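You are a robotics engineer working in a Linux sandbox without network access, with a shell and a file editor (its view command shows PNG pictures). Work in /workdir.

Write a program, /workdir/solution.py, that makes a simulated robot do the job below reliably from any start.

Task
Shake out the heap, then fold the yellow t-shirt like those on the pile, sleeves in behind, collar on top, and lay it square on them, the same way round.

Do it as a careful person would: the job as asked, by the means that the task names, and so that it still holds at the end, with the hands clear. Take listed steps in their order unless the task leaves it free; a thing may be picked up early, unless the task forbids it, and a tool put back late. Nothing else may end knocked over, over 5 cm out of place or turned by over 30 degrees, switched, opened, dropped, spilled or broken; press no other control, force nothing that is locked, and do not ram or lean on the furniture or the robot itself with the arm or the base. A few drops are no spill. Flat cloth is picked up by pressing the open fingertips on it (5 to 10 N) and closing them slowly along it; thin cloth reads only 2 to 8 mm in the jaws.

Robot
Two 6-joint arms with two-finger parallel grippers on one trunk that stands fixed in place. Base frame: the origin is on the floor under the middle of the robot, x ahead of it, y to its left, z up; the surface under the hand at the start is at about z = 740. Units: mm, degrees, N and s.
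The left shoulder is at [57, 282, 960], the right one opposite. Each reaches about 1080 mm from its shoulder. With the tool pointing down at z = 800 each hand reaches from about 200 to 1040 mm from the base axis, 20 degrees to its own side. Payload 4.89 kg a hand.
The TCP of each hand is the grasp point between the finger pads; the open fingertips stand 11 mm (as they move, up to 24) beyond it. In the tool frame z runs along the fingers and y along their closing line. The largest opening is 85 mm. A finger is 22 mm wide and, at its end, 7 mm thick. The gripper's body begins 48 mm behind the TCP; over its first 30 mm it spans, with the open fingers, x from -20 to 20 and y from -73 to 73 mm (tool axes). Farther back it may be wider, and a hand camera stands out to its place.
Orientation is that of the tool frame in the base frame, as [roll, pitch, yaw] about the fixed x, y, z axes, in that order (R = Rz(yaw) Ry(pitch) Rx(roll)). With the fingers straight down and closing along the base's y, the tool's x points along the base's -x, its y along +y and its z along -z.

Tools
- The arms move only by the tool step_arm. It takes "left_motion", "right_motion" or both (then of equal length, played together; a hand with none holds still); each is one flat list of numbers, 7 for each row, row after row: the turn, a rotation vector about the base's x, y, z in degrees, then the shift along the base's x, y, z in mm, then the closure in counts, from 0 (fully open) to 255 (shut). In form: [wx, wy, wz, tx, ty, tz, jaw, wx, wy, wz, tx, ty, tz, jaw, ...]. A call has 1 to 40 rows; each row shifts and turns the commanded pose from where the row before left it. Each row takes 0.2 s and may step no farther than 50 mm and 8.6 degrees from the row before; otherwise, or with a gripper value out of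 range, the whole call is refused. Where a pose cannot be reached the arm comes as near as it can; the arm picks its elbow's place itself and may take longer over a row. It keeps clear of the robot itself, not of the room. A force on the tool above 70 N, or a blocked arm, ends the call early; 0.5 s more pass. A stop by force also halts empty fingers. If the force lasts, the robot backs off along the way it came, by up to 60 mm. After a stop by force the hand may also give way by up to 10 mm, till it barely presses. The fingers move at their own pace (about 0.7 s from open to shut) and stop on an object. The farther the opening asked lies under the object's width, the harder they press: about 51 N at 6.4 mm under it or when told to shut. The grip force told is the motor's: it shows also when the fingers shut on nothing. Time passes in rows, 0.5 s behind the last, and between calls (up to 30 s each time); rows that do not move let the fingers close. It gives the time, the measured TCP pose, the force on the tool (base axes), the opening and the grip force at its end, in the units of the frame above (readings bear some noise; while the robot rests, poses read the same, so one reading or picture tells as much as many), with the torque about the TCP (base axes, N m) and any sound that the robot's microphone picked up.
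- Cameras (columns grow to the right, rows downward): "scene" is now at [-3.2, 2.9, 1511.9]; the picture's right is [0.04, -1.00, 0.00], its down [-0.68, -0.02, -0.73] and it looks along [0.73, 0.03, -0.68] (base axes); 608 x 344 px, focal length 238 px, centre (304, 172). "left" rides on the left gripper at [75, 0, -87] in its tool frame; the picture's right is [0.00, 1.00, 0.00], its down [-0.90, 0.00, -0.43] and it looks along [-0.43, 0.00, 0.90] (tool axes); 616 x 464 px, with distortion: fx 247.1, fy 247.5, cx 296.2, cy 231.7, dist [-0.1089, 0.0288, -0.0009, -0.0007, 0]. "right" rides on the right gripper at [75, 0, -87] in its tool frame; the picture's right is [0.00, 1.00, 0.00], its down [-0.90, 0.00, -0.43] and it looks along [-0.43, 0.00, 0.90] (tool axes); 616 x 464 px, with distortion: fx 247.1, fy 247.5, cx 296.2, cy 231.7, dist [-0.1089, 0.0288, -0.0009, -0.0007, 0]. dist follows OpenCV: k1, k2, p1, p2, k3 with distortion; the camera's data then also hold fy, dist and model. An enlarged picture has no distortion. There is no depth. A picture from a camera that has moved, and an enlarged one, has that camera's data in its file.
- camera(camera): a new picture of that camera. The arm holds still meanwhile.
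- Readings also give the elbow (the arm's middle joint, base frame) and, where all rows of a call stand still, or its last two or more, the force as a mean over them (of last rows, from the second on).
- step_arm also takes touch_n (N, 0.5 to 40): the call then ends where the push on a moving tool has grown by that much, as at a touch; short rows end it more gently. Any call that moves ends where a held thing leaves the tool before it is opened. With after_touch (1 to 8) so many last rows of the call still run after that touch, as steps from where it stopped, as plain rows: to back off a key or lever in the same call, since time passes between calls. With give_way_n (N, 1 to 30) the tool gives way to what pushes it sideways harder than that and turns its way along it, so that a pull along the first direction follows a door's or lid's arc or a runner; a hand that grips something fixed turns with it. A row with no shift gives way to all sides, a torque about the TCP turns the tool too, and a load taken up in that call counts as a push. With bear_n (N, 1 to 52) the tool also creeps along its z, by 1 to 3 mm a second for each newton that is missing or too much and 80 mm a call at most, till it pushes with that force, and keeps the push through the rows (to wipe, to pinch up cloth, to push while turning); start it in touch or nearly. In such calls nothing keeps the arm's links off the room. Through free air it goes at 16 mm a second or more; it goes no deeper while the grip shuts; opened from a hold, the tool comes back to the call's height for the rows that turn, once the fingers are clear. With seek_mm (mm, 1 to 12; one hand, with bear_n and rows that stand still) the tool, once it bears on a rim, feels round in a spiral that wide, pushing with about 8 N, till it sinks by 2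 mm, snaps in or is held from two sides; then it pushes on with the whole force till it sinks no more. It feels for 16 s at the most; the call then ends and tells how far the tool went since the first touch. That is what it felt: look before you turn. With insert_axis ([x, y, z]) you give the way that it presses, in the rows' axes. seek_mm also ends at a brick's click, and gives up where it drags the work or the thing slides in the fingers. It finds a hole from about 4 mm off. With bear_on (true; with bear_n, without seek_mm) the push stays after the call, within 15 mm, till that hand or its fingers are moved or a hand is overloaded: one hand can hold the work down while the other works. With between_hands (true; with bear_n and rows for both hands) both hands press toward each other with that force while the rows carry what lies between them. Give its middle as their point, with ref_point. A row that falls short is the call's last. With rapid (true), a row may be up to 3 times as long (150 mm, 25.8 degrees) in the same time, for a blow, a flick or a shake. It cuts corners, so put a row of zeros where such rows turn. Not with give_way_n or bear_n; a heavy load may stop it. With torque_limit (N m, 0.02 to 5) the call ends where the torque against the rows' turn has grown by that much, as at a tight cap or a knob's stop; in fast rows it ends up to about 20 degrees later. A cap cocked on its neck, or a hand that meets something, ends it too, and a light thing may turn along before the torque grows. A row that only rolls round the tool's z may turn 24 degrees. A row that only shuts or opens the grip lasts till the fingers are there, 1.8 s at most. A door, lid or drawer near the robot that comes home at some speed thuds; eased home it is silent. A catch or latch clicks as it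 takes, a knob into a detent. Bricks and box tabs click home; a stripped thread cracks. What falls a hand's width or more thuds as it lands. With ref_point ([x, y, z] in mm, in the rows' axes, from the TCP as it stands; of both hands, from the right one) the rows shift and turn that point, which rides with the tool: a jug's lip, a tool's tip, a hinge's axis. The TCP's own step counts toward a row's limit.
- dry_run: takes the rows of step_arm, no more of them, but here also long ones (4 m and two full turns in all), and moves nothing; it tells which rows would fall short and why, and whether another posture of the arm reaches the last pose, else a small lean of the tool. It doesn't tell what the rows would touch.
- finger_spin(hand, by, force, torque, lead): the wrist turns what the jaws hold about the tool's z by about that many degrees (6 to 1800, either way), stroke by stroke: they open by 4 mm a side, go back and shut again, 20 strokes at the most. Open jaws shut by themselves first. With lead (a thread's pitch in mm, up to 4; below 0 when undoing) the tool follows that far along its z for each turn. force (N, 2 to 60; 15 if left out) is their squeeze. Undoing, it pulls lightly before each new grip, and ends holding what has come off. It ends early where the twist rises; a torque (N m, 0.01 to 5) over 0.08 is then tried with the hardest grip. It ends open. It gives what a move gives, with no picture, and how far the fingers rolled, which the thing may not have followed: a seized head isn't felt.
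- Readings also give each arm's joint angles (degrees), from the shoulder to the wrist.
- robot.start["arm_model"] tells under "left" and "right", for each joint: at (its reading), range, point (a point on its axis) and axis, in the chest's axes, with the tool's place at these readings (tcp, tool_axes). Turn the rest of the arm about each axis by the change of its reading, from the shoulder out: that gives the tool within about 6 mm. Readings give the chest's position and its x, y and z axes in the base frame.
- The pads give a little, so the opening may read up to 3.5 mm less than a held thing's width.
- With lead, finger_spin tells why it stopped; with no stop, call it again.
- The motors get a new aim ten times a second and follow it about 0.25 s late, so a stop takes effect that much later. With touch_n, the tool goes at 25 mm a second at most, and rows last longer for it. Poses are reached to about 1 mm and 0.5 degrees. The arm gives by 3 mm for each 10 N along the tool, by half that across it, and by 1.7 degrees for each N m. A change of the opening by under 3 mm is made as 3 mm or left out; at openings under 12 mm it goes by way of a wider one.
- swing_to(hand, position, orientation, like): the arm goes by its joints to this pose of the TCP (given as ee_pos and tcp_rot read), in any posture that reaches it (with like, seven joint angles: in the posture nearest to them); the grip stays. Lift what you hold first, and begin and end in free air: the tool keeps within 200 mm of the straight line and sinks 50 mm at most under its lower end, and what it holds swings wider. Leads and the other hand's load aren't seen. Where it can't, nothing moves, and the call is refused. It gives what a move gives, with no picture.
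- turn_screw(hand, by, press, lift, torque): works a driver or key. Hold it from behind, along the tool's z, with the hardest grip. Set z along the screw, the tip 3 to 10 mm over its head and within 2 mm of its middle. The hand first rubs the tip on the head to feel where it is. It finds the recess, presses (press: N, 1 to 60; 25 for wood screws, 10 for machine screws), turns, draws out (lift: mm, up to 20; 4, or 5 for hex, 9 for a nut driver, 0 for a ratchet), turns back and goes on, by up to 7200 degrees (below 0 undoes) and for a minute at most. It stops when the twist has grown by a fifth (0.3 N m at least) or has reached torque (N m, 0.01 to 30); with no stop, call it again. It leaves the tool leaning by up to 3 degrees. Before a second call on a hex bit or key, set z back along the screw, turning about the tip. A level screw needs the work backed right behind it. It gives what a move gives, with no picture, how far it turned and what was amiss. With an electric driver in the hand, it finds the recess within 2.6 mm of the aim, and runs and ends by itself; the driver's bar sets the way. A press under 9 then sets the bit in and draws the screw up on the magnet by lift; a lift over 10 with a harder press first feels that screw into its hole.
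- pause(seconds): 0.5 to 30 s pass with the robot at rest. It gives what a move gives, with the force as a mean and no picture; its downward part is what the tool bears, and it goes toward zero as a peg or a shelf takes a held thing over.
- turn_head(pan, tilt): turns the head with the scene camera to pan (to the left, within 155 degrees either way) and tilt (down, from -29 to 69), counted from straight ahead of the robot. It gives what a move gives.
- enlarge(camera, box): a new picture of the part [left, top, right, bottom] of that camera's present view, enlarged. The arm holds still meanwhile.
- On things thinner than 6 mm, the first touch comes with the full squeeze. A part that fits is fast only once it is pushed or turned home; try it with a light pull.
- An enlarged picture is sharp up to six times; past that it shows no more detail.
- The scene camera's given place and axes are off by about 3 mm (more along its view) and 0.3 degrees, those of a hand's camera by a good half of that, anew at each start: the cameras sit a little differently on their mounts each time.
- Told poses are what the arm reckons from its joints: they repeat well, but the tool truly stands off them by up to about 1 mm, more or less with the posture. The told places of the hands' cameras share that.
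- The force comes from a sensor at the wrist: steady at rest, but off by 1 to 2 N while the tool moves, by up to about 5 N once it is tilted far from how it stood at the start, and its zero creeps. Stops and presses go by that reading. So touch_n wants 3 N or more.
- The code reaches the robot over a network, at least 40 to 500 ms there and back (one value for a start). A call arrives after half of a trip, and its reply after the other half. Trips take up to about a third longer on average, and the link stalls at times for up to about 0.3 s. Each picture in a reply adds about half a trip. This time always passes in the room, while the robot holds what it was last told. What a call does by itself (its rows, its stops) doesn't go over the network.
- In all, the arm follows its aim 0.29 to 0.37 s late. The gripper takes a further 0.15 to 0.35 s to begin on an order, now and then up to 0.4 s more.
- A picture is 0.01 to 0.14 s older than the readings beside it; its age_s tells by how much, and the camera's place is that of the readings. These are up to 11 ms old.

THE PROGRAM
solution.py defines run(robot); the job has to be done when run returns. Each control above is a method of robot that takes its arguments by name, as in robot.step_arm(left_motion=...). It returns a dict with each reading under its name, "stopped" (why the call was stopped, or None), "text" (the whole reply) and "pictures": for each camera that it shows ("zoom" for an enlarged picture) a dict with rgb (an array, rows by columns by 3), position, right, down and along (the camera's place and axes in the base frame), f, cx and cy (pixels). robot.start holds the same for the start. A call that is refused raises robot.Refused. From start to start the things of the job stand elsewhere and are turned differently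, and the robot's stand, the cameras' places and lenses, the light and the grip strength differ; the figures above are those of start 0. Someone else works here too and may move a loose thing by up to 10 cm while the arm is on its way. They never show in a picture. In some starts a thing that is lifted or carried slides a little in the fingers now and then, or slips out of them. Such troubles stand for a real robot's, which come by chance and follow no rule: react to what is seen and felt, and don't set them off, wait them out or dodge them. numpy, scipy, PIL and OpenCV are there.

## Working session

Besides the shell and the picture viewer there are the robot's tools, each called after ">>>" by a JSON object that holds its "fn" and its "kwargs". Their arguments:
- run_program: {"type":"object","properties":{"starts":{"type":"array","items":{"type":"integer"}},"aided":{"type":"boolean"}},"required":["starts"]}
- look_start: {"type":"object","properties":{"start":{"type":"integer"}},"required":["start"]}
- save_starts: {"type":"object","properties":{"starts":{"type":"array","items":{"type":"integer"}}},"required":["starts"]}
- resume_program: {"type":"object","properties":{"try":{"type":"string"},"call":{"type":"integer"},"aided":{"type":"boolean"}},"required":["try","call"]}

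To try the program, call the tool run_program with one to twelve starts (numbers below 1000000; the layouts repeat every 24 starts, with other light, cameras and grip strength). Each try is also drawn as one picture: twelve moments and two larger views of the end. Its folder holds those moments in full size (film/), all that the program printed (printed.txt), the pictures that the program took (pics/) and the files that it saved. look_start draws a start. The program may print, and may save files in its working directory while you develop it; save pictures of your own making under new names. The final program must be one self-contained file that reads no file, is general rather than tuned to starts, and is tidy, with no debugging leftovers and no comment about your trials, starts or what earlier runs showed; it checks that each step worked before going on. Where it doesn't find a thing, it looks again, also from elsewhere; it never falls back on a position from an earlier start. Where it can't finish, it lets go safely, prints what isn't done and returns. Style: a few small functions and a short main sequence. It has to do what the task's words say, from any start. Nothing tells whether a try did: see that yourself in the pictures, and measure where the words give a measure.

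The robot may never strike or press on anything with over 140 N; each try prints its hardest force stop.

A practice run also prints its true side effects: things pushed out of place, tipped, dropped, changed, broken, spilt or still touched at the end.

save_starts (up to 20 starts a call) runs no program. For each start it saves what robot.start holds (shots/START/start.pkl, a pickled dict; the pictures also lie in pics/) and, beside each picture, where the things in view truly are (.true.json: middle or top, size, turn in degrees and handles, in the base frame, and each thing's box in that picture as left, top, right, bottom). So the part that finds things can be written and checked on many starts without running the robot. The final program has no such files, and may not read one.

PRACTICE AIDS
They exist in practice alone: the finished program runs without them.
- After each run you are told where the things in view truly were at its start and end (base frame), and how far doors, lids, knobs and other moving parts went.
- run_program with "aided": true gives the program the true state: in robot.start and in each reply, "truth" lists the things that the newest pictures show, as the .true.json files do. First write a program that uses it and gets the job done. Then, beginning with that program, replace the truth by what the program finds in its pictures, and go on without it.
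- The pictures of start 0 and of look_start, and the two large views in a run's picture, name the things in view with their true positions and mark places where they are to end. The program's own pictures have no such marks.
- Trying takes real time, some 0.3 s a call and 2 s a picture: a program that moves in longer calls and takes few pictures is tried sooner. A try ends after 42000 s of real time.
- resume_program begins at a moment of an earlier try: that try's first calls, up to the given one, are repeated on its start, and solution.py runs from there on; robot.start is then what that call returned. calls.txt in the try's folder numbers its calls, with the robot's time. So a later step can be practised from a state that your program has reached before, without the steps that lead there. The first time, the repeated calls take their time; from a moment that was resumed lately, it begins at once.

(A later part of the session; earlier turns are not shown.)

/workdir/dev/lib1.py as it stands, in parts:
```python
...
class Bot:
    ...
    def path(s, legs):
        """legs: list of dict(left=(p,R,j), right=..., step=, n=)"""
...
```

>>> {"fn": "run_program", "kwargs": {"starts": [5,8,9,14,3,10,4,22,20,12], "aided": true}}

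```text
start 5: the program ran to its end; ended at 23 s after 15 calls; force stops 0; side effects: ld tee is still touched; picture: runs/005_start5/film.png
truly, at the start (base frame, mm): yellow t-shirt middle [718.0, 58.0, 762.0], its own corners (two of the hem, then the upper outer ends) [[669.0, 32.0, 743.0], [722.0, 64.0, 742.0], [754.0, -2.0, 741.0], [668.0, 170.0, 742.0]], the middle of its top edge [762.0, 95.0, 742.0], 22% lying open; folded green t-shirt middle [859.0, -230.0, 771.0], turned -78.0 degrees; folded blue t-shirt middle [869.0, -217.0, 750.0], turned -80.0 degrees
truly, at the end (base frame, mm): yellow t-shirt middle [535.0, 350.0, 757.0], its own corners (two of the hem, then the upper outer ends) [[486.0, 328.0, 744.0], [513.0, 260.0, 752.0], [546.0, 163.0, 755.0], [424.0, 362.0, 746.0]], the middle of its top edge [574.0, 284.0, 743.0], 30% lying open
 994.4] [180.0, 0.0, -180.0] F[0.0, 0.0, 0.0] gap 85.3 gf 0.1
aside t=2.2 wall=7 (26552) | l: cmd [450.0, 480.0, 1000.0] is [449.4, 479.6, 1000.3] [-179.8, 0.2, 179.9] F[0.0, -0.7, -0.7] gap 50.5 gf 0.1 | r: cmd [450.0, -480.0, 1000.0] is [450.3, -480.2, 1000.0] [179.7, 0.3, -179.9] F[-0.1, 0.0, 1.0] gap 49.9 gf 0.0
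  truth  {'centre': [718.0, 58.0, 762.0], 'own_corners': [[669.0, 32.0, 743.0], [722.0, 64.0, 742.0], [754.0, -2.0, 741.0], [668.0, 170.0, 742.0]], 'neck': [762.0, 95.0, 742.0], 'lies_open': 0.22, 'top_z': 805.0}
over t=5.2 wall=17 (26563) | l: cmd [675.3, 153.6, 860.0] is [674.3, 153.1, 859.7] [180.0, 0.0, -155.9] F[0.8, -1.0, -0.6] gap 50.5 gf 0.0
touch t=6.8 wall=52 (26597) | l: cmd [675.3, 153.6, 775.0] is [674.4, 152.8, 775.9] [179.9, 0.0, -155.8] F[0.3, -0.6, 1.5] gap 50.5 gf 0.3
touch t=8.1 wall=131 (26676) | l: cmd [675.3, 153.6, 750.0] is [675.1, 153.2, 772.8] [-179.8, 0.1, -155.8] F[-0.1, -1.1, 2.9] gap 50.5 gf 0.4
    ["stopped in row 3 (left hand): the force on the tool changed by as much as was asked; the commanded pose now lies on the row's line, as far along as the tool got"]
close t=11.1 wall=335 (26880) | l: cmd [675.1, 153.2, 772.8] is [675.5, 152.2, 774.7] [-179.9, 0.2, -156.1] F[-0.1, -1.3, 6.4] gap 2.3 gf 44.2
lift t=12.5 wall=418 (26963) | l: cmd [675.3, 153.6, 850.0] is [674.6, 154.4, 847.0] [179.9, 0.0, -156.0] F[-0.8, -0.6, -1.3] gap 2.0 gf 43.4
up t=15.9 wall=559 (27104) | l: cmd [500.0, 150.0, 1380.0] is [498.8, 150.8, 1376.7] [180.0, -0.2, -179.8] F[-0.4, -0.2, -1.6] gap 2.0 gf 43.4
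  truth  {'centre': [511.0, 147.0, 1208.0], 'own_corners': [[459.0, 121.0, 1194.0], [475.0, 163.0, 1110.0], [538.0, 92.0, 1032.0], [411.0, 138.0, 1189.0]], 'neck': [576.0, 211.0, 1102.0], 'lies_open': 0.14, 'top_z': 1366.0}
shake t=18.2 wall=627 (27172) | l: cmd [500.0, 150.0, 1380.0] is [499.4, 150.6, 1377.6] [180.0, -0.1, -179.8] F[-0.5, -0.5, -1.3] gap 2.0 gf 43.8
  truth  {'centre': [510.0, 148.0, 1208.0], 'own_corners': [[463.0, 117.0, 1193.0], [469.0, 156.0, 1111.0], [547.0, 95.0, 1030.0], [412.0, 145.0, 1188.0]], 'neck': [567.0, 209.0, 1098.0], 'lies_open': 0.14, 'top_z': 1367.0}
lay t=23.2 wall=793 (27338) | l: cmd [520.0, 480.0, 790.0] is [518.8, 481.0, 787.3] [180.0, -0.2, -179.8] F[-0.2, -1.1, 0.0] gap 2.0 gf 43.2
  truth  {'centre': [535.0, 350.0, 757.0], 'own_corners': [[486.0, 328.0, 744.0], [513.0, 260.0, 752.0], [546.0, 163.0, 755.0], [424.0, 362.0, 746.0]], 'neck': [574.0, 284.0, 743.0], 'lies_open': 0.3, 'top_z': 786.0}

start 8: the program ran to its end; ended at 25 s after 10 calls; force stops 0; side effects: ld tee is still touched; picture: runs/005_start8/film.png
truly, at the start (base frame, mm): yellow t-shirt middle [688.0, 54.0, 762.0], its own corners (two of the hem, then the upper outer ends) [[633.0, 46.0, 743.0], [693.0, 58.0, 742.0], [701.0, -15.0, 741.0], [680.0, 177.0, 742.0]], the middle of its top edge [742.0, 74.0, 742.0], 22% lying open; folded green t-shirt middle [724.0, -216.0, 771.0], turned -101.0 degrees; folded blue t-shirt middle [734.0, -219.0, 750.0], turned -103.0 degrees
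truly, at the end (base frame, mm): yellow t-shirt middle [556.0, 375.0, 761.0], its own corners (two of the hem, then the upper outer ends) [[578.0, 365.0, 777.0], [637.0, 284.0, 742.0], [587.0, 198.0, 742.0], [505.0, 480.0, 760.0]], the middle of its top edge [530.0, 275.0, 785.0], 25% lying open; folded green t-shirt middle [724.0, -216.0, 771.0], turned -101.0 degrees
  truth  {'centre': [688.0, 54.0, 762.0], 'own_corners': [[633.0, 46.0, 743.0], [693.0, 58.0, 742.0], [701.0, -15.0, 741.0], [680.0, 177.0, 742.0]], 'neck': [742.0, 74.0, 742.0], 'lies_open': 0.22, 'top_z': 805.0}
start 8 t=0.0 wall=0 (26545) | l: cmd [597.6, 241.1, 993.3] is [597.6, 241.1, 993.3] [-180.0, -0.1, -179.9] F[0.0, 0.0, 0.0] gap 85.3 gf 0.0 | r: cmd [532.5, -175.6, 1009.4] is [532.5, -175.6, 1009.4] [-180.0, 0.0, -180.0] F[0.0, 0.0, 0.0] gap 85.3 gf 0.0
aside t=2.2 wall=7 (26552) | l: cmd [450.0, 480.0, 1000.0] is [449.8, 480.2, 1000.4] [-179.9, 0.0, 180.0] F[-0.2, 0.0, 0.0] gap 49.9 gf 0.1 | r: cmd [450.0, -480.0, 1000.0] is [449.3, -479.8, 1000.5] [179.8, 0.2, -179.9] F[0.0, 0.5, 0.1] gap 49.9 gf 0.0
  truth  {'centre': [688.0, 54.0, 762.0], 'own_corners': [[633.0, 46.0, 743.0], [693.0, 58.0, 742.0], [701.0, -15.0, 741.0], [680.0, 177.0, 742.0]], 'neck': [742.0, 74.0, 742.0], 'lies_open': 0.22, 'top_z': 805.0}
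over t=6.4 wall=81 (26626) | l: cmd [681.0, 162.0, 761.6] is [680.8, 161.4, 766.4] [179.9, 0.1, 93.9] F[-0.8, 0.1, 9.3] gap 50.4 gf 1.8
close t=14.4 wall=615 (27160) | l: cmd [681.0, 162.0, 764.1] is [682.5, 161.7, 770.1] [179.5, 0.0, 93.9] F[1.9, 1.9, 11.2] gap 6.8 gf 30.4
lift t=15.8 wall=678 (27223) | l: cmd [681.0, 162.0, 850.0] is [680.3, 161.8, 850.9] [180.0, -0.2, 93.9] F[-0.4, 0.5, -0.1] gap 6.5 gf 29.6
up t=19.3 wall=845 (27391) | l: cmd [500.0, 150.0, 1380.0] is [499.6, 149.9, 1380.2] [-179.8, -0.1, 179.9] F[-0.1, 0.3, -0.2] gap 4.4 gf 60.2
  truth  {'centre': [538.0, 149.0, 1240.0], 'own_corners': [[549.0, 115.0, 1239.0], [614.0, 88.0, 1161.0], [570.0, 181.0, 1033.0], [484.0, 152.0, 1352.0]], 'neck': [525.0, 126.0, 1131.0], 'lies_open': 0.12, 'top_z': 1384.0}
lay t=24.5 wall=1094 (27639) | l: cmd [520.0, 480.0, 790.0] is [518.4, 479.6, 790.8] [-179.7, 0.0, 179.9] F[-0.4, -0.7, 1.3] gap 4.4 gf 60.2
  truth  {'centre': [556.0, 375.0, 761.0], 'own_corners': [[578.0, 365.0, 777.0], [637.0, 284.0, 742.0], [587.0, 198.0, 742.0], [504.0, 480.0, 760.0]], 'neck': [531.0, 275.0, 785.0], 'lies_open': 0.25, 'top_z': 809.0}

start 9: the program ran to its end; ended at 26 s after 12 calls; force stops 0; side effects: ld tee is still touched; picture: runs/005_start9/film.png
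truly, at the start (base frame, mm): yellow t-shirt middle [755.0, 65.0, 762.0], its own corners (two of the hem, then the upper outer ends) [[713.0, 29.0, 743.0], [758.0, 71.0, 742.0], [803.0, 13.0, 741.0], [683.0, 164.0, 742.0]], the middle of its top edge [790.0, 110.0, 742.0], 22% lying open; folded green t-shirt middle [724.0, -229.0, 771.0], turned -74.0 degrees; folded blue t-shirt middle [734.0, -217.0, 750.0], turned -77.0 degrees
truly, at the end (base frame, mm): yellow t-shirt middle [522.0, 265.0, 756.0], its own corners (two of the hem, then the upper outer ends) [[584.0, 454.0, 765.0], [570.0, 372.0, 742.0], [621.0, 102.0, 749.0], [501.0, 115.0, 772.0]], the middle of its top edge [474.0, 114.0, 742.0], 35% lying open; folded green t-shirt middle [724.0, -229.0, 771.0], turned -74.0 degrees
  truth  {'centre': [755.0, 65.0, 762.0], 'own_corners': [[713.0, 29.0, 743.0], [758.0, 71.0, 742.0], [803.0, 13.0, 741.0], [683.0, 164.0, 742.0]], 'neck': [790.0, 110.0, 742.0], 'lies_open': 0.22, 'top_z': 805.0}
start 9 t=0.0 wall=0 (26546) | l: cmd [604.1, 303.3, 1082.9] is [604.1, 303.3, 1082.9] [-180.0, 0.0, 180.0] F[0.0, 0.0, 0.0] gap 85.1 gf 0.0 | r: cmd [651.5, -213.7, 1041.2] is [651.5, -213.7, 1041.2] [-180.0, 0.0, -180.0] F[0.0, 0.0, 0.0] gap 85.1 gf 0.1
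aside t=2.2 wall=7 (26553) | l: cmd [450.0, 480.0, 1000.0] is [449.8, 479.7, 999.9] [180.0, 0.3, 179.9] F[0.9, 0.3, 0.7] gap 49.9 gf 0.1 | r: cmd [450.0, -480.0, 1000.0] is [449.9, -479.3, 999.9] [179.9, 0.2, -179.9] F[0.3, 0.3, 0.0] gap 49.9 gf 0.0
  truth  {'centre': [755.0, 65.0, 762.0], 'own_corners': [[713.0, 29.0, 743.0], [758.0, 71.0, 742.0], [803.0, 13.0, 741.0], [683.0, 164.0, 742.0]], 'neck': [790.0, 110.0, 742.0], 'lies_open': 0.22, 'top_z': 805.0}
over t=6.5 wall=58 (26604) | l: cmd [669.4, 26.4, 763.6] is [669.4, 26.0, 765.2] [179.8, 0.1, 114.4] F[0.6, 0.2, 1.9] gap 49.9 gf 0.1
close t=13.1 wall=448 (26994) | l: cmd [669.4, 26.4, 763.6] is [670.1, 26.2, 767.3] [179.7, 0.0, 114.5] F[2.4, 1.2, 7.0] gap 4.5 gf 8.2
lift t=14.7 wall=522 (27068) | l: cmd [669.4, 26.4, 850.0] is [668.2, 26.3, 846.7] [179.9, -0.1, 114.4] F[1.6, 1.4, 0.1] gap 4.5 gf 8.0
up t=18.4 wall=653 (27199) | l: cmd [500.0, 150.0, 1380.0] is [498.8, 150.7, 1377.1] [-179.6, 0.0, 179.5] F[1.5, 0.3, 0.0] gap 4.5 gf 7.0
  truth  {'centre': [494.0, 150.0, 1123.0], 'own_corners': [[539.0, 116.0, 1295.0], [600.0, 156.0, 1216.0], [520.0, 112.0, 952.0], [494.0, 74.0, 992.0]], 'neck': [466.0, 152.0, 951.0], 'lies_open': 0.11, 'top_z': 1375.0}
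shake t=20.5 wall=723 (27269) | l: cmd [500.0, 150.0, 1380.0] is [498.5, 148.9, 1377.6] [-179.8, 0.1, 179.8] F[-0.1, 0.1, 0.7] gap 4.5 gf 7.2
  truth  {'centre': [494.0, 102.0, 1127.0], 'own_corners': [[540.0, 105.0, 1302.0], [527.0, 213.0, 1199.0], [542.0, 25.0, 968.0], [500.0, 21.0, 1007.0]], 'neck': [463.0, 54.0, 961.0], 'lies_open': 0.12, 'top_z': 1375.0}
lay t=25.8 wall=898 (27443) | l: cmd [520.0, 480.0, 790.0] is [519.0, 480.0, 787.4] [-179.3, -0.1, 179.8] F[1.2, 0.6, 1.2] gap 4.5 gf 7.4
  truth  {'centre': [522.0, 265.0, 756.0], 'own_corners': [[584.0, 454.0, 765.0], [570.0, 372.0, 742.0], [621.0, 102.0, 749.0], [501.0, 115.0, 772.0]], 'neck': [474.0, 114.0, 742.0], 'lies_open': 0.35, 'top_z': 784.0}

start 14: the program ran to its end; ended at 21 s after 8 calls; force stops 0; side effects: ld tee is still touched; picture: runs/005_start14/film.png
truly, at the start (base frame, mm): yellow t-shirt middle [733.0, 42.0, 762.0], its own corners (two of the hem, then the upper outer ends) [[689.0, 8.0, 743.0], [736.0, 49.0, 742.0], [779.0, -10.0, 741.0], [664.0, 144.0, 742.0]], the middle of its top edge [770.0, 87.0, 742.0], 22% lying open; folded green t-shirt middle [810.0, -240.0, 771.0], turned -87.0 degrees; folded blue t-shirt middle [821.0, -235.0, 750.0], turned -90.0 degrees
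truly, at the end (base frame, mm): yellow t-shirt middle [422.0, 458.0, 757.0], its own corners (two of the hem, then the upper outer ends) [[408.0, 397.0, 741.0], [469.0, 432.0, 741.0], [525.0, 300.0, 747.0], [343.0, 554.0, 767.0]], the middle of its top edge [509.0, 471.0, 743.0], 31% lying open
  truth  {'centre': [733.0, 42.0, 762.0], 'own_corners': [[689.0, 8.0, 743.0], [736.0, 49.0, 742.0], [779.0, -10.0, 741.0], [664.0, 144.0, 742.0]], 'neck': [770.0, 87.0, 742.0], 'lies_open': 0.22, 'top_z': 805.0}
start 14 t=0.0 wall=0 (26540) | l: cmd [664.6, 262.6, 1073.8] is [664.6, 262.6, 1073.8] [-180.0, -0.1, -180.0] F[0.0, 0.0, 0.0] gap 85.1 gf 0.0 | r: cmd [536.2, -161.4, 1090.5] is [536.2, -161.4, 1090.5] [-180.0, -0.1, 180.0] F[0.0, 0.0, 0.0] gap 85.1 gf 0.1
aside t=2.4 wall=9 (26549) | l: cmd [450.0, 480.0, 1000.0] is [449.7, 480.0, 1000.0] [-180.0, -0.2, 179.9] F[-0.1, -0.1, -0.6] gap 50.5 gf 0.0 | r: cmd [450.0, -480.0, 1000.0] is [449.6, -479.9, 1000.0] [179.7, 0.1, -179.8] F[0.0, 0.3, -0.3] gap 50.5 gf 0.2
  truth  {'centre': [733.0, 42.0, 762.0], 'own_corners': [[689.0, 8.0, 743.0], [736.0, 49.0, 742.0], [779.0, -10.0, 741.0], [664.0, 144.0, 742.0]], 'neck': [770.0, 87.0, 742.0], 'lies_open': 0.22, 'top_z': 805.0}
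over t=6.5 wall=70 (26610) | l: cmd [674.1, 129.1, 761.6] is [675.8, 126.8, 768.4] [-178.9, 0.2, -146.1] F[-0.4, -3.2, 13.5] gap 51.7 gf 4.4
close t=15.1 wall=645 (27185) | l: cmd [674.1, 129.1, 764.1] is [676.5, 127.9, 772.2] [-179.2, 0.4, -146.0] F[1.4, -1.3, 17.7] gap 4.6 gf 14.0
drag t=17.4 wall=752 (27292) | l: cmd [524.1, 379.1, 820.0] is [523.1, 379.1, 818.9] [-179.6, -0.1, -145.9] F[0.1, 0.1, -0.3] gap 3.4 gf 9.3
  truth  {'centre': [580.0, 285.0, 761.0], 'own_corners': [[557.0, 227.0, 741.0], [621.0, 254.0, 741.0], [663.0, 117.0, 747.0], [517.0, 383.0, 788.0]], 'neck': [661.0, 291.0, 744.0], 'lies_open': 0.31, 'top_z': 813.0}
drag t=20.2 wall=869 (27409) | l: cmd [350.0, 550.0, 800.0] is [349.4, 550.2, 799.6] [-179.8, -0.1, -145.9] F[0.1, 0.2, -0.4] gap 3.4 gf 9.6
  truth  {'centre': [422.0, 458.0, 757.0], 'own_corners': [[408.0, 397.0, 741.0], [469.0, 432.0, 741.0], [525.0, 300.0, 747.0], [343.0, 554.0, 767.0]], 'neck': [509.0, 471.0, 743.0], 'lies_open': 0.31, 'top_z': 796.0}

start 3: the program ran to its end; ended at 3 s after 3 calls; force stops 0; side effects: none; picture: runs/005_start3/film.png
truly, at the start (base frame, mm): yellow t-shirt middle [688.0, -204.0, 762.0], its own corners (two of the hem, then the upper outer ends) [[633.0, -213.0, 743.0], [694.0, -200.0, 742.0], [704.0, -272.0, 741.0], [676.0, -82.0, 742.0]], the middle of its top edge [741.0, -182.0, 742.0], 22% lying open; folded green t-shirt middle [712.0, -466.0, 771.0], turned -89.0 degrees; folded blue t-shirt middle [722.0, -462.0, 750.0], turned -92.0 degrees
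truly, at the end (base frame, mm): yellow t-shirt middle [688.0, -204.0, 762.0], its own corners (two of the hem, then the upper outer ends) [[633.0, -213.0, 743.0], [694.0, -200.0, 742.0], [704.0, -272.0, 741.0], [676.0, -82.0, 742.0]], the middle of its top edge [741.0, -182.0, 742.0], 22% lying open; folded green t-shirt middle [712.0, -466.0, 771.0], turned -89.0 degrees; folded blue t-shirt middle [722.0, -462.0, 750.0], turned -92.0 degrees
  truth  {'centre': [688.0, -204.0, 762.0], 'own_corners': [[633.0, -213.0, 743.0], [694.0, -200.0, 742.0], [704.0, -272.0, 741.0], [676.0, -82.0, 742.0]], 'neck': [741.0, -182.0, 742.0], 'lies_open': 0.22, 'top_z': 805.0}
start 3 t=0.0 wall=0 (26595) | l: cmd [553.3, 92.8, 1050.1] is [553.3, 92.8, 1050.1] [180.0, 0.1, -179.9] F[0.0, 0.0, 0.0] gap 85.3 gf 0.1 | r: cmd [480.7, -353.9, 1066.4] is [480.7, -353.9, 1066.4] [180.0, 0.0, -180.0] F[0.0, 0.0, 0.0] gap 85.3 gf 0.0
aside t=2.5 wall=12 (26606) | l: cmd [450.0, 480.0, 1000.0] is [449.7, 479.6, 999.6] [-179.9, 0.1, -180.0] F[0.5, -0.5, 0.2] gap 50.4 gf 0.0 | r: cmd [450.0, -480.0, 1000.0] is [449.9, -480.4, 1000.1] [-179.9, 0.1, -179.9] F[0.4, 0.7, 0.1] gap 50.4 gf 0.0
  truth  {'centre': [688.0, -204.0, 762.0], 'own_corners': [[633.0, -213.0, 743.0], [694.0, -200.0, 742.0], [704.0, -272.0, 741.0], [676.0, -82.0, 742.0]], 'neck': [741.0, -182.0, 742.0], 'lies_open': 0.22, 'top_z': 805.0}
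  truth  {'centre': [688.0, -204.0, 762.0], 'own_corners': [[633.0, -213.0, 743.0], [694.0, -200.0, 742.0], [704.0, -272.0, 741.0], [676.0, -82.0, 742.0]], 'neck': [741.0, -182.0, 742.0], 'lies_open': 0.22, 'top_z': 805.0}

start 10: the program ran to its end; ended at 5 s after 3 calls; force stops 0; side effects: none; picture: runs/005_start10/film.png
truly, at the start (base frame, mm): yellow t-shirt middle [710.0, -353.0, 762.0], its own corners (two of the hem, then the upper outer ends) [[655.0, -362.0, 743.0], [716.0, -349.0, 742.0], [724.0, -422.0, 741.0], [700.0, -230.0, 742.0]], the middle of its top edge [764.0, -332.0, 742.0], 22% lying open; folded green t-shirt middle [598.0, -563.0, 771.0], turned -92.0 degrees; folded blue t-shirt middle [608.0, -562.0, 750.0], turned -95.0 degrees
truly, at the end (base frame, mm): yellow t-shirt middle [710.0, -353.0, 762.0], its own corners (two of the hem, then the upper outer ends) [[655.0, -362.0, 743.0], [716.0, -349.0, 742.0], [724.0, -422.0, 741.0], [700.0, -230.0, 742.0]], the middle of its top edge [764.0, -332.0, 742.0], 22% lying open; folded green t-shirt middle [598.0, -563.0, 771.0], turned -92.0 degrees; folded blue t-shirt middle [608.0, -562.0, 750.0], turned -95.0 degrees
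  truth  {'centre': [710.0, -353.0, 762.0], 'own_corners': [[655.0, -362.0, 743.0], [716.0, -349.0, 742.0], [724.0, -422.0, 741.0], [700.0, -230.0, 742.0]], 'neck': [764.0, -332.0, 742.0], 'lies_open': 0.22, 'top_z': 805.0}
start 10 t=0.0 wall=0 (26595) | l: cmd [471.9, -49.4, 1102.0] is [471.9, -49.4, 1102.0] [180.0, 0.0, -179.9] F[0.0, 0.0, 0.0] gap 85.3 gf 0.1 | r: cmd [418.5, -420.9, 996.1] is [418.5, -420.9, 996.1] [180.0, -0.1, -179.9] F[0.0, 0.0, 0.0] gap 85.3 gf 0.1
aside t=3.3 wall=17 (26612) | l: cmd [450.0, 480.0, 1000.0] is [449.5, 479.5, 1000.4] [-179.7, 0.0, 179.8] F[0.4, 0.2, 0.1] gap 49.7 gf 0.0 | r: cmd [450.0, -480.0, 1000.0] is [449.2, -479.9, 1000.1] [180.0, 0.3, -179.9] F[0.0, 0.0, 0.3] gap 50.5 gf 0.1
  truth  {'centre': [710.0, -353.0, 762.0], 'own_corners': [[655.0, -362.0, 743.0], [716.0, -349.0, 742.0], [724.0, -422.0, 741.0], [700.0, -230.0, 742.0]], 'neck': [764.0, -332.0, 742.0], 'lies_open': 0.22, 'top_z': 805.0}
  truth  {'centre': [710.0, -353.0, 762.0], 'own_corners': [[655.0, -362.0, 743.0], [716.0, -349.0, 742.0], [724.0, -422.0, 741.0], [700.0, -230.0, 742.0]], 'neck': [764.0, -332.0, 742.0], 'lies_open': 0.22, 'top_z': 805.0}

start 4: the program ran to its end; ended at 4 s after 3 calls; force stops 0; side effects: none; picture: runs/005_start4/film.png
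truly, at the start (base frame, mm): yellow t-shirt middle [757.0, -215.0, 762.0], its own corners (two of the hem, then the upper outer ends) [[706.0, -236.0, 743.0], [762.0, -209.0, 742.0], [788.0, -278.0, 741.0], [718.0, -99.0, 741.0]], the middle of its top edge [805.0, -182.0, 742.0], 22% lying open; folded green t-shirt middle [748.0, -430.0, 771.0], turned -89.0 degrees; folded blue t-shirt middle [758.0, -426.0, 750.0], turned -92.0 degrees
truly, at the end (base frame, mm): yellow t-shirt middle [757.0, -215.0, 762.0], its own corners (two of the hem, then the upper outer ends) [[706.0, -236.0, 743.0], [762.0, -209.0, 742.0], [788.0, -278.0, 741.0], [718.0, -99.0, 741.0]], the middle of its top edge [805.0, -182.0, 742.0], 22% lying open; folded green t-shirt middle [748.0, -430.0, 771.0], turned -89.0 degrees; folded blue t-shirt middle [758.0, -426.0, 750.0], turned -92.0 degrees
  truth  {'centre': [757.0, -215.0, 762.0], 'own_corners': [[706.0, -236.0, 743.0], [762.0, -209.0, 742.0], [788.0, -278.0, 741.0], [718.0, -99.0, 741.0]], 'neck': [805.0, -182.0, 742.0], 'lies_open': 0.22, 'top_z': 805.0}
start 4 t=0.0 wall=0 (26544) | l: cmd [473.6, 23.9, 1102.7] is [473.6, 23.9, 1102.7] [-179.9, 0.0, 180.0] F[0.0, 0.0, 0.0] gap 85.3 gf 0.1 | r: cmd [617.0, -444.4, 1091.2] is [617.0, -444.4, 1091.2] [180.0, 0.1, 180.0] F[0.0, 0.0, 0.0] gap 85.3 gf 0.0
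aside t=3.0 wall=9 (26554) | l: cmd [450.0, 480.0, 1000.0] is [449.2, 479.5, 999.7] [-179.9, 0.1, 179.8] F[-0.3, 0.1, -0.2] gap 50.0 gf 0.1 | r: cmd [450.0, -480.0, 1000.0] is [449.6, -480.1, 999.7] [-179.9, 0.0, 180.0] F[0.5, 0.1, 0.0] gap 50.4 gf 0.0
  truth  {'centre': [757.0, -215.0, 762.0], 'own_corners': [[706.0, -236.0, 743.0], [762.0, -209.0, 742.0], [788.0, -278.0, 741.0], [718.0, -99.0, 741.0]], 'neck': [805.0, -182.0, 742.0], 'lies_open': 0.22, 'top_z': 805.0}
  truth  {'centre': [757.0, -215.0, 762.0], 'own_corners': [[706.0, -236.0, 743.0], [762.0, -209.0, 742.0], [788.0, -278.0, 741.0], [718.0, -99.0, 741.0]], 'neck': [805.0, -182.0, 742.0], 'lies_open': 0.22, 'top_z': 805.0}

start 22: the program ran to its end; ended at 3 s after 3 calls; force stops 0; side effects: none; picture: runs/005_start22/film.png
truly, at the start (base frame, mm): yellow t-shirt middle [795.0, 25.0, 762.0], its own corners (two of the hem, then the upper outer ends) [[749.0, -5.0, 743.0], [798.0, 31.0, 742.0], [836.0, -32.0, 741.0], [735.0, 133.0, 742.0]], the middle of its top edge [836.0, 66.0, 742.0], 22% lying open; folded green t-shirt middle [924.0, -242.0, 771.0], turned -100.0 degrees; folded blue t-shirt middle [934.0, -244.0, 750.0], turned -102.0 degrees
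truly, at the end (base frame, mm): yellow t-shirt middle [795.0, 25.0, 762.0], its own corners (two of the hem, then the upper outer ends) [[749.0, -5.0, 743.0], [798.0, 31.0, 742.0], [836.0, -32.0, 741.0], [735.0, 133.0, 742.0]], the middle of its top edge [836.0, 66.0, 742.0], 22% lying open
  truth  {'centre': [795.0, 25.0, 762.0], 'own_corners': [[749.0, -5.0, 743.0], [798.0, 31.0, 742.0], [836.0, -32.0, 741.0], [735.0, 133.0, 742.0]], 'neck': [836.0, 66.0, 742.0], 'lies_open': 0.22, 'top_z': 805.0}
start 22 t=0.0 wall=0 (26544) | l: cmd [532.9, 173.6, 1097.4] is [532.9, 173.6, 1097.4] [180.0, 0.0, -180.0] F[0.0, 0.0, 0.0] gap 85.2 gf 0.2 | r: cmd [672.1, -268.4, 1062.6] is [672.1, -268.4, 1062.6] [-179.9, 0.1, -179.9] F[0.0, 0.0, 0.0] gap 85.2 gf 0.1
aside t=2.3 wall=7 (26551) | l: cmd [450.0, 480.0, 1000.0] is [450.0, 480.0, 1000.3] [-179.8, 0.0, 179.8] F[0.0, -0.9, -0.3] gap 50.5 gf 0.0 | r: cmd [450.0, -480.0, 1000.0] is [450.0, -479.2, 1000.2] [-180.0, 0.2, -179.9] F[-0.1, 0.5, 0.2] gap 50.5 gf 0.0
  truth  {'centre': [795.0, 25.0, 762.0], 'own_corners': [[749.0, -5.0, 743.0], [798.0, 31.0, 742.0], [836.0, -32.0, 741.0], [735.0, 133.0, 742.0]], 'neck': [836.0, 66.0, 742.0], 'lies_open': 0.22, 'top_z': 805.0}
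  truth  {'centre': [795.0, 25.0, 762.0], 'own_corners': [[749.0, -5.0, 743.0], [798.0, 31.0, 742.0], [836.0, -32.0, 741.0], [735.0, 133.0, 742.0]], 'neck': [836.0, 66.0, 742.0], 'lies_open': 0.22, 'top_z': 805.0}

start 20: the program ran to its end; ended at 4 s after 3 calls; force stops 0; side effects: none; picture: runs/005_start20/film.png
truly, at the start (base frame, mm): yellow t-shirt middle [781.0, -62.0, 762.0], its own corners (two of the hem, then the upper outer ends) [[726.0, -63.0, 743.0], [788.0, -58.0, 742.0], [787.0, -132.0, 741.0], [788.0, 61.0, 742.0]], the middle of its top edge [838.0, -48.0, 742.0], 22% lying open; folded green t-shirt middle [913.0, -329.0, 771.0], turned -84.0 degrees; folded blue t-shirt middle [925.0, -320.0, 750.0], turned -86.0 degrees
truly, at the end (base frame, mm): yellow t-shirt middle [781.0, -62.0, 762.0], its own corners (two of the hem, then the upper outer ends) [[726.0, -63.0, 743.0], [788.0, -58.0, 742.0], [787.0, -132.0, 741.0], [788.0, 61.0, 742.0]], the middle of its top edge [838.0, -48.0, 742.0], 22% lying open
  truth  {'centre': [781.0, -62.0, 762.0], 'own_corners': [[726.0, -63.0, 743.0], [788.0, -58.0, 742.0], [787.0, -132.0, 741.0], [788.0, 61.0, 742.0]], 'neck': [838.0, -48.0, 742.0], 'lies_open': 0.22, 'top_z': 805.0}
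start 20 t=0.0 wall=0 (26590) | l: cmd [540.3, 149.3, 1003.6] is [540.3, 149.3, 1003.6] [-180.0, 0.0, -179.9] F[0.0, 0.0, 0.0] gap 85.3 gf 0.1 | r: cmd [587.7, -324.6, 1027.5] is [587.7, -324.6, 1027.5] [180.0, 0.0, -180.0] F[0.0, 0.0, 0.0] gap 85.3 gf 0.1
aside t=2.4 wall=8 (26598) | l: cmd [450.0, 480.0, 1000.0] is [450.4, 479.2, 1000.2] [-179.9, 0.1, 179.9] F[0.1, -0.1, -0.3] gap 50.4 gf 0.1 | r: cmd [450.0, -480.0, 1000.0] is [449.5, -480.0, 1000.4] [180.0, 0.2, -179.9] F[0.0, 0.1, -0.1] gap 49.6 gf 0.0
  truth  {'centre': [781.0, -62.0, 762.0], 'own_corners': [[726.0, -63.0, 743.0], [788.0, -58.0, 742.0], [787.0, -132.0, 741.0], [788.0, 61.0, 742.0]], 'neck': [838.0, -48.0, 742.0], 'lies_open': 0.22, 'top_z': 805.0}
  truth  {'centre': [781.0, -62.0, 762.0], 'own_corners': [[726.0, -63.0, 743.0], [788.0, -58.0, 742.0], [787.0, -132.0, 741.0], [788.0, 61.0, 742.0]], 'neck': [838.0, -48.0, 742.0], 'lies_open': 0.22, 'top_z': 805.0}

start 12: the program ran to its end; ended at 3 s after 3 calls; force stops 0; side effects: none; picture: runs/005_start12/film.png
truly, at the start (base frame, mm): yellow t-shirt middle [803.0, 56.0, 762.0], its own corners (two of the hem, then the upper outer ends) [[766.0, 15.0, 743.0], [804.0, 63.0, 742.0], [858.0, 13.0, 741.0], [716.0, 144.0, 742.0]], the middle of its top edge [831.0, 107.0, 742.0], 22% lying open; folded green t-shirt middle [652.0, -235.0, 771.0], turned -96.0 degrees; folded blue t-shirt middle [662.0, -237.0, 750.0], turned -98.0 degrees
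truly, at the end (base frame, mm): yellow t-shirt middle [803.0, 56.0, 762.0], its own corners (two of the hem, then the upper outer ends) [[766.0, 15.0, 743.0], [804.0, 63.0, 742.0], [858.0, 13.0, 741.0], [716.0, 144.0, 742.0]], the middle of its top edge [831.0, 107.0, 742.0], 22% lying open; folded green t-shirt middle [652.0, -235.0, 771.0], turned -96.0 degrees; folded blue t-shirt middle [662.0, -237.0, 750.0], turned -98.0 degrees
  truth  {'centre': [803.0, 56.0, 762.0], 'own_corners': [[766.0, 15.0, 743.0], [804.0, 63.0, 742.0], [858.0, 13.0, 741.0], [716.0, 144.0, 742.0]], 'neck': [831.0, 107.0, 742.0], 'lies_open': 0.22, 'top_z': 805.0}
start 12 t=0.0 wall=0 (26595) | l: cmd [590.2, 196.5, 1038.2] is [590.2, 196.5, 1038.2] [179.9, 0.0, 179.9] F[0.0, 0.0, 0.0] gap 85.2 gf 0.0 | r: cmd [548.9, -292.7, 1063.3] is [548.9, -292.7, 1063.3] [180.0, 0.0, -179.9] F[0.0, 0.0, 0.0] gap 85.2 gf 0.1
aside t=2.2 wall=11 (26605) | l: cmd [450.0, 480.0, 1000.0] is [450.0, 479.9, 1000.1] [-179.9, 0.0, 179.7] F[0.2, 0.0, -0.3] gap 50.3 gf 0.1 | r: cmd [450.0, -480.0, 1000.0] is [450.1, -480.5, 1000.3] [-179.9, 0.0, -179.9] F[1.4, 0.8, 0.4] gap 50.3 gf 0.0
  truth  {'centre': [803.0, 56.0, 762.0], 'own_corners': [[766.0, 15.0, 743.0], [804.0, 63.0, 742.0], [858.0, 13.0, 741.0], [716.0, 144.0, 742.0]], 'neck': [831.0, 107.0, 742.0], 'lies_open': 0.22, 'top_z': 805.0}
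  truth  {'centre': [803.0, 56.0, 762.0], 'own_corners': [[766.0, 15.0, 743.0], [804.0, 63.0, 742.0], [858.0, 13.0, 741.0], [716.0, 144.0, 742.0]], 'neck': [831.0, 107.0, 742.0], 'lies_open': 0.22, 'top_z': 805.0}
```

```bash
cd /workdir; cat > dev/sheet.py <<'E'
import sys, glob, cv2, numpy as np, os
# usage: sheet.py out cols width files...
out, cols, W = sys.argv[1], int(sys.argv[2]), int(sys.argv[3])
ims=[]
for f in sys.argv[4:]:
    im=cv2.imread(f); h,w=im.shape[:2]
    ims.append((f,im))
H=int(W*max(min(im.shape[0]/im.shape[1],1.0) for f,im in ims))
T=[]
for f,im in ims:
    s=min(W/im.shape[1],H/im.shape[0]); im=cv2.resize(im,None,fx=s,fy=s,interpolation=cv2.INTER_AREA if s<1 else cv2.INTER_CUBIC)
    t=np.zeros((H,W,3),np.uint8); t[:im.shape[0],:im.shape[1]]=im[:H,:W]
    p=f.split('/'); lab=(p[1].split('_start')[-1] if len(p)>2 else '')+' '+os.path.basename(f)[:-4]
    cv2.putText(t,lab,(3,14),0,0.5,(0,0,0),3); cv2.putText(t,lab,(3,14),0,0.5,(255,255,255),1); T.append(t)
while len(T)%cols: T.append(np.zeros((H,W,3),np.uint8))
cv2.imwrite(out,np.vstack([np.hstack(T[i:i+cols]) for i in range(0,len(T),cols)]))
E
ls runs/005_start{5,8,9,14}/pics/*.png; python3 dev/sheet.py dev/s.png 3 600 $(ls runs/005_start5/pics/*.png runs/005_start8/pics/*.png | grep -v 000_);  python3 dev/sheet.py dev/s2.png 3 600 $(ls runs/005_start9/pics/*.png runs/005_start14/pics/*.png | grep -v 000_)
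```

```text
runs/005_start14/pics/000_left.png
runs/005_start14/pics/000_right.png
runs/005_start14/pics/000_scene.png
runs/005_start14/pics/002_zoom.png
runs/005_start14/pics/008_zoom.png
runs/005_start14/pics/011_zoom.png
runs/005_start5/pics/000_left.png
runs/005_start5/pics/000_right.png
runs/005_start5/pics/000_scene.png
runs/005_start5/pics/002_zoom.png
runs/005_start5/pics/005_left.png
runs/005_start5/pics/011_left.png
runs/005_start5/pics/013_zoom.png
runs/005_start5/pics/016_zoom.png
runs/005_start5/pics/018_zoom.png
runs/005_start8/pics/000_left.png
runs/005_start8/pics/000_right.png
runs/005_start8/pics/000_scene.png
runs/005_start8/pics/002_zoom.png
runs/005_start8/pics/008_left.png
runs/005_start8/pics/010_zoom.png
runs/005_start8/pics/013_zoom.png
runs/005_start9/pics/000_left.png
runs/005_start9/pics/000_right.png
runs/005_start9/pics/000_scene.png
runs/005_start9/pics/002_zoom.png
runs/005_start9/pics/008_left.png
runs/005_start9/pics/011_zoom.png
runs/005_start9/pics/013_zoom.png
runs/005_start9/pics/016_zoom.png
```

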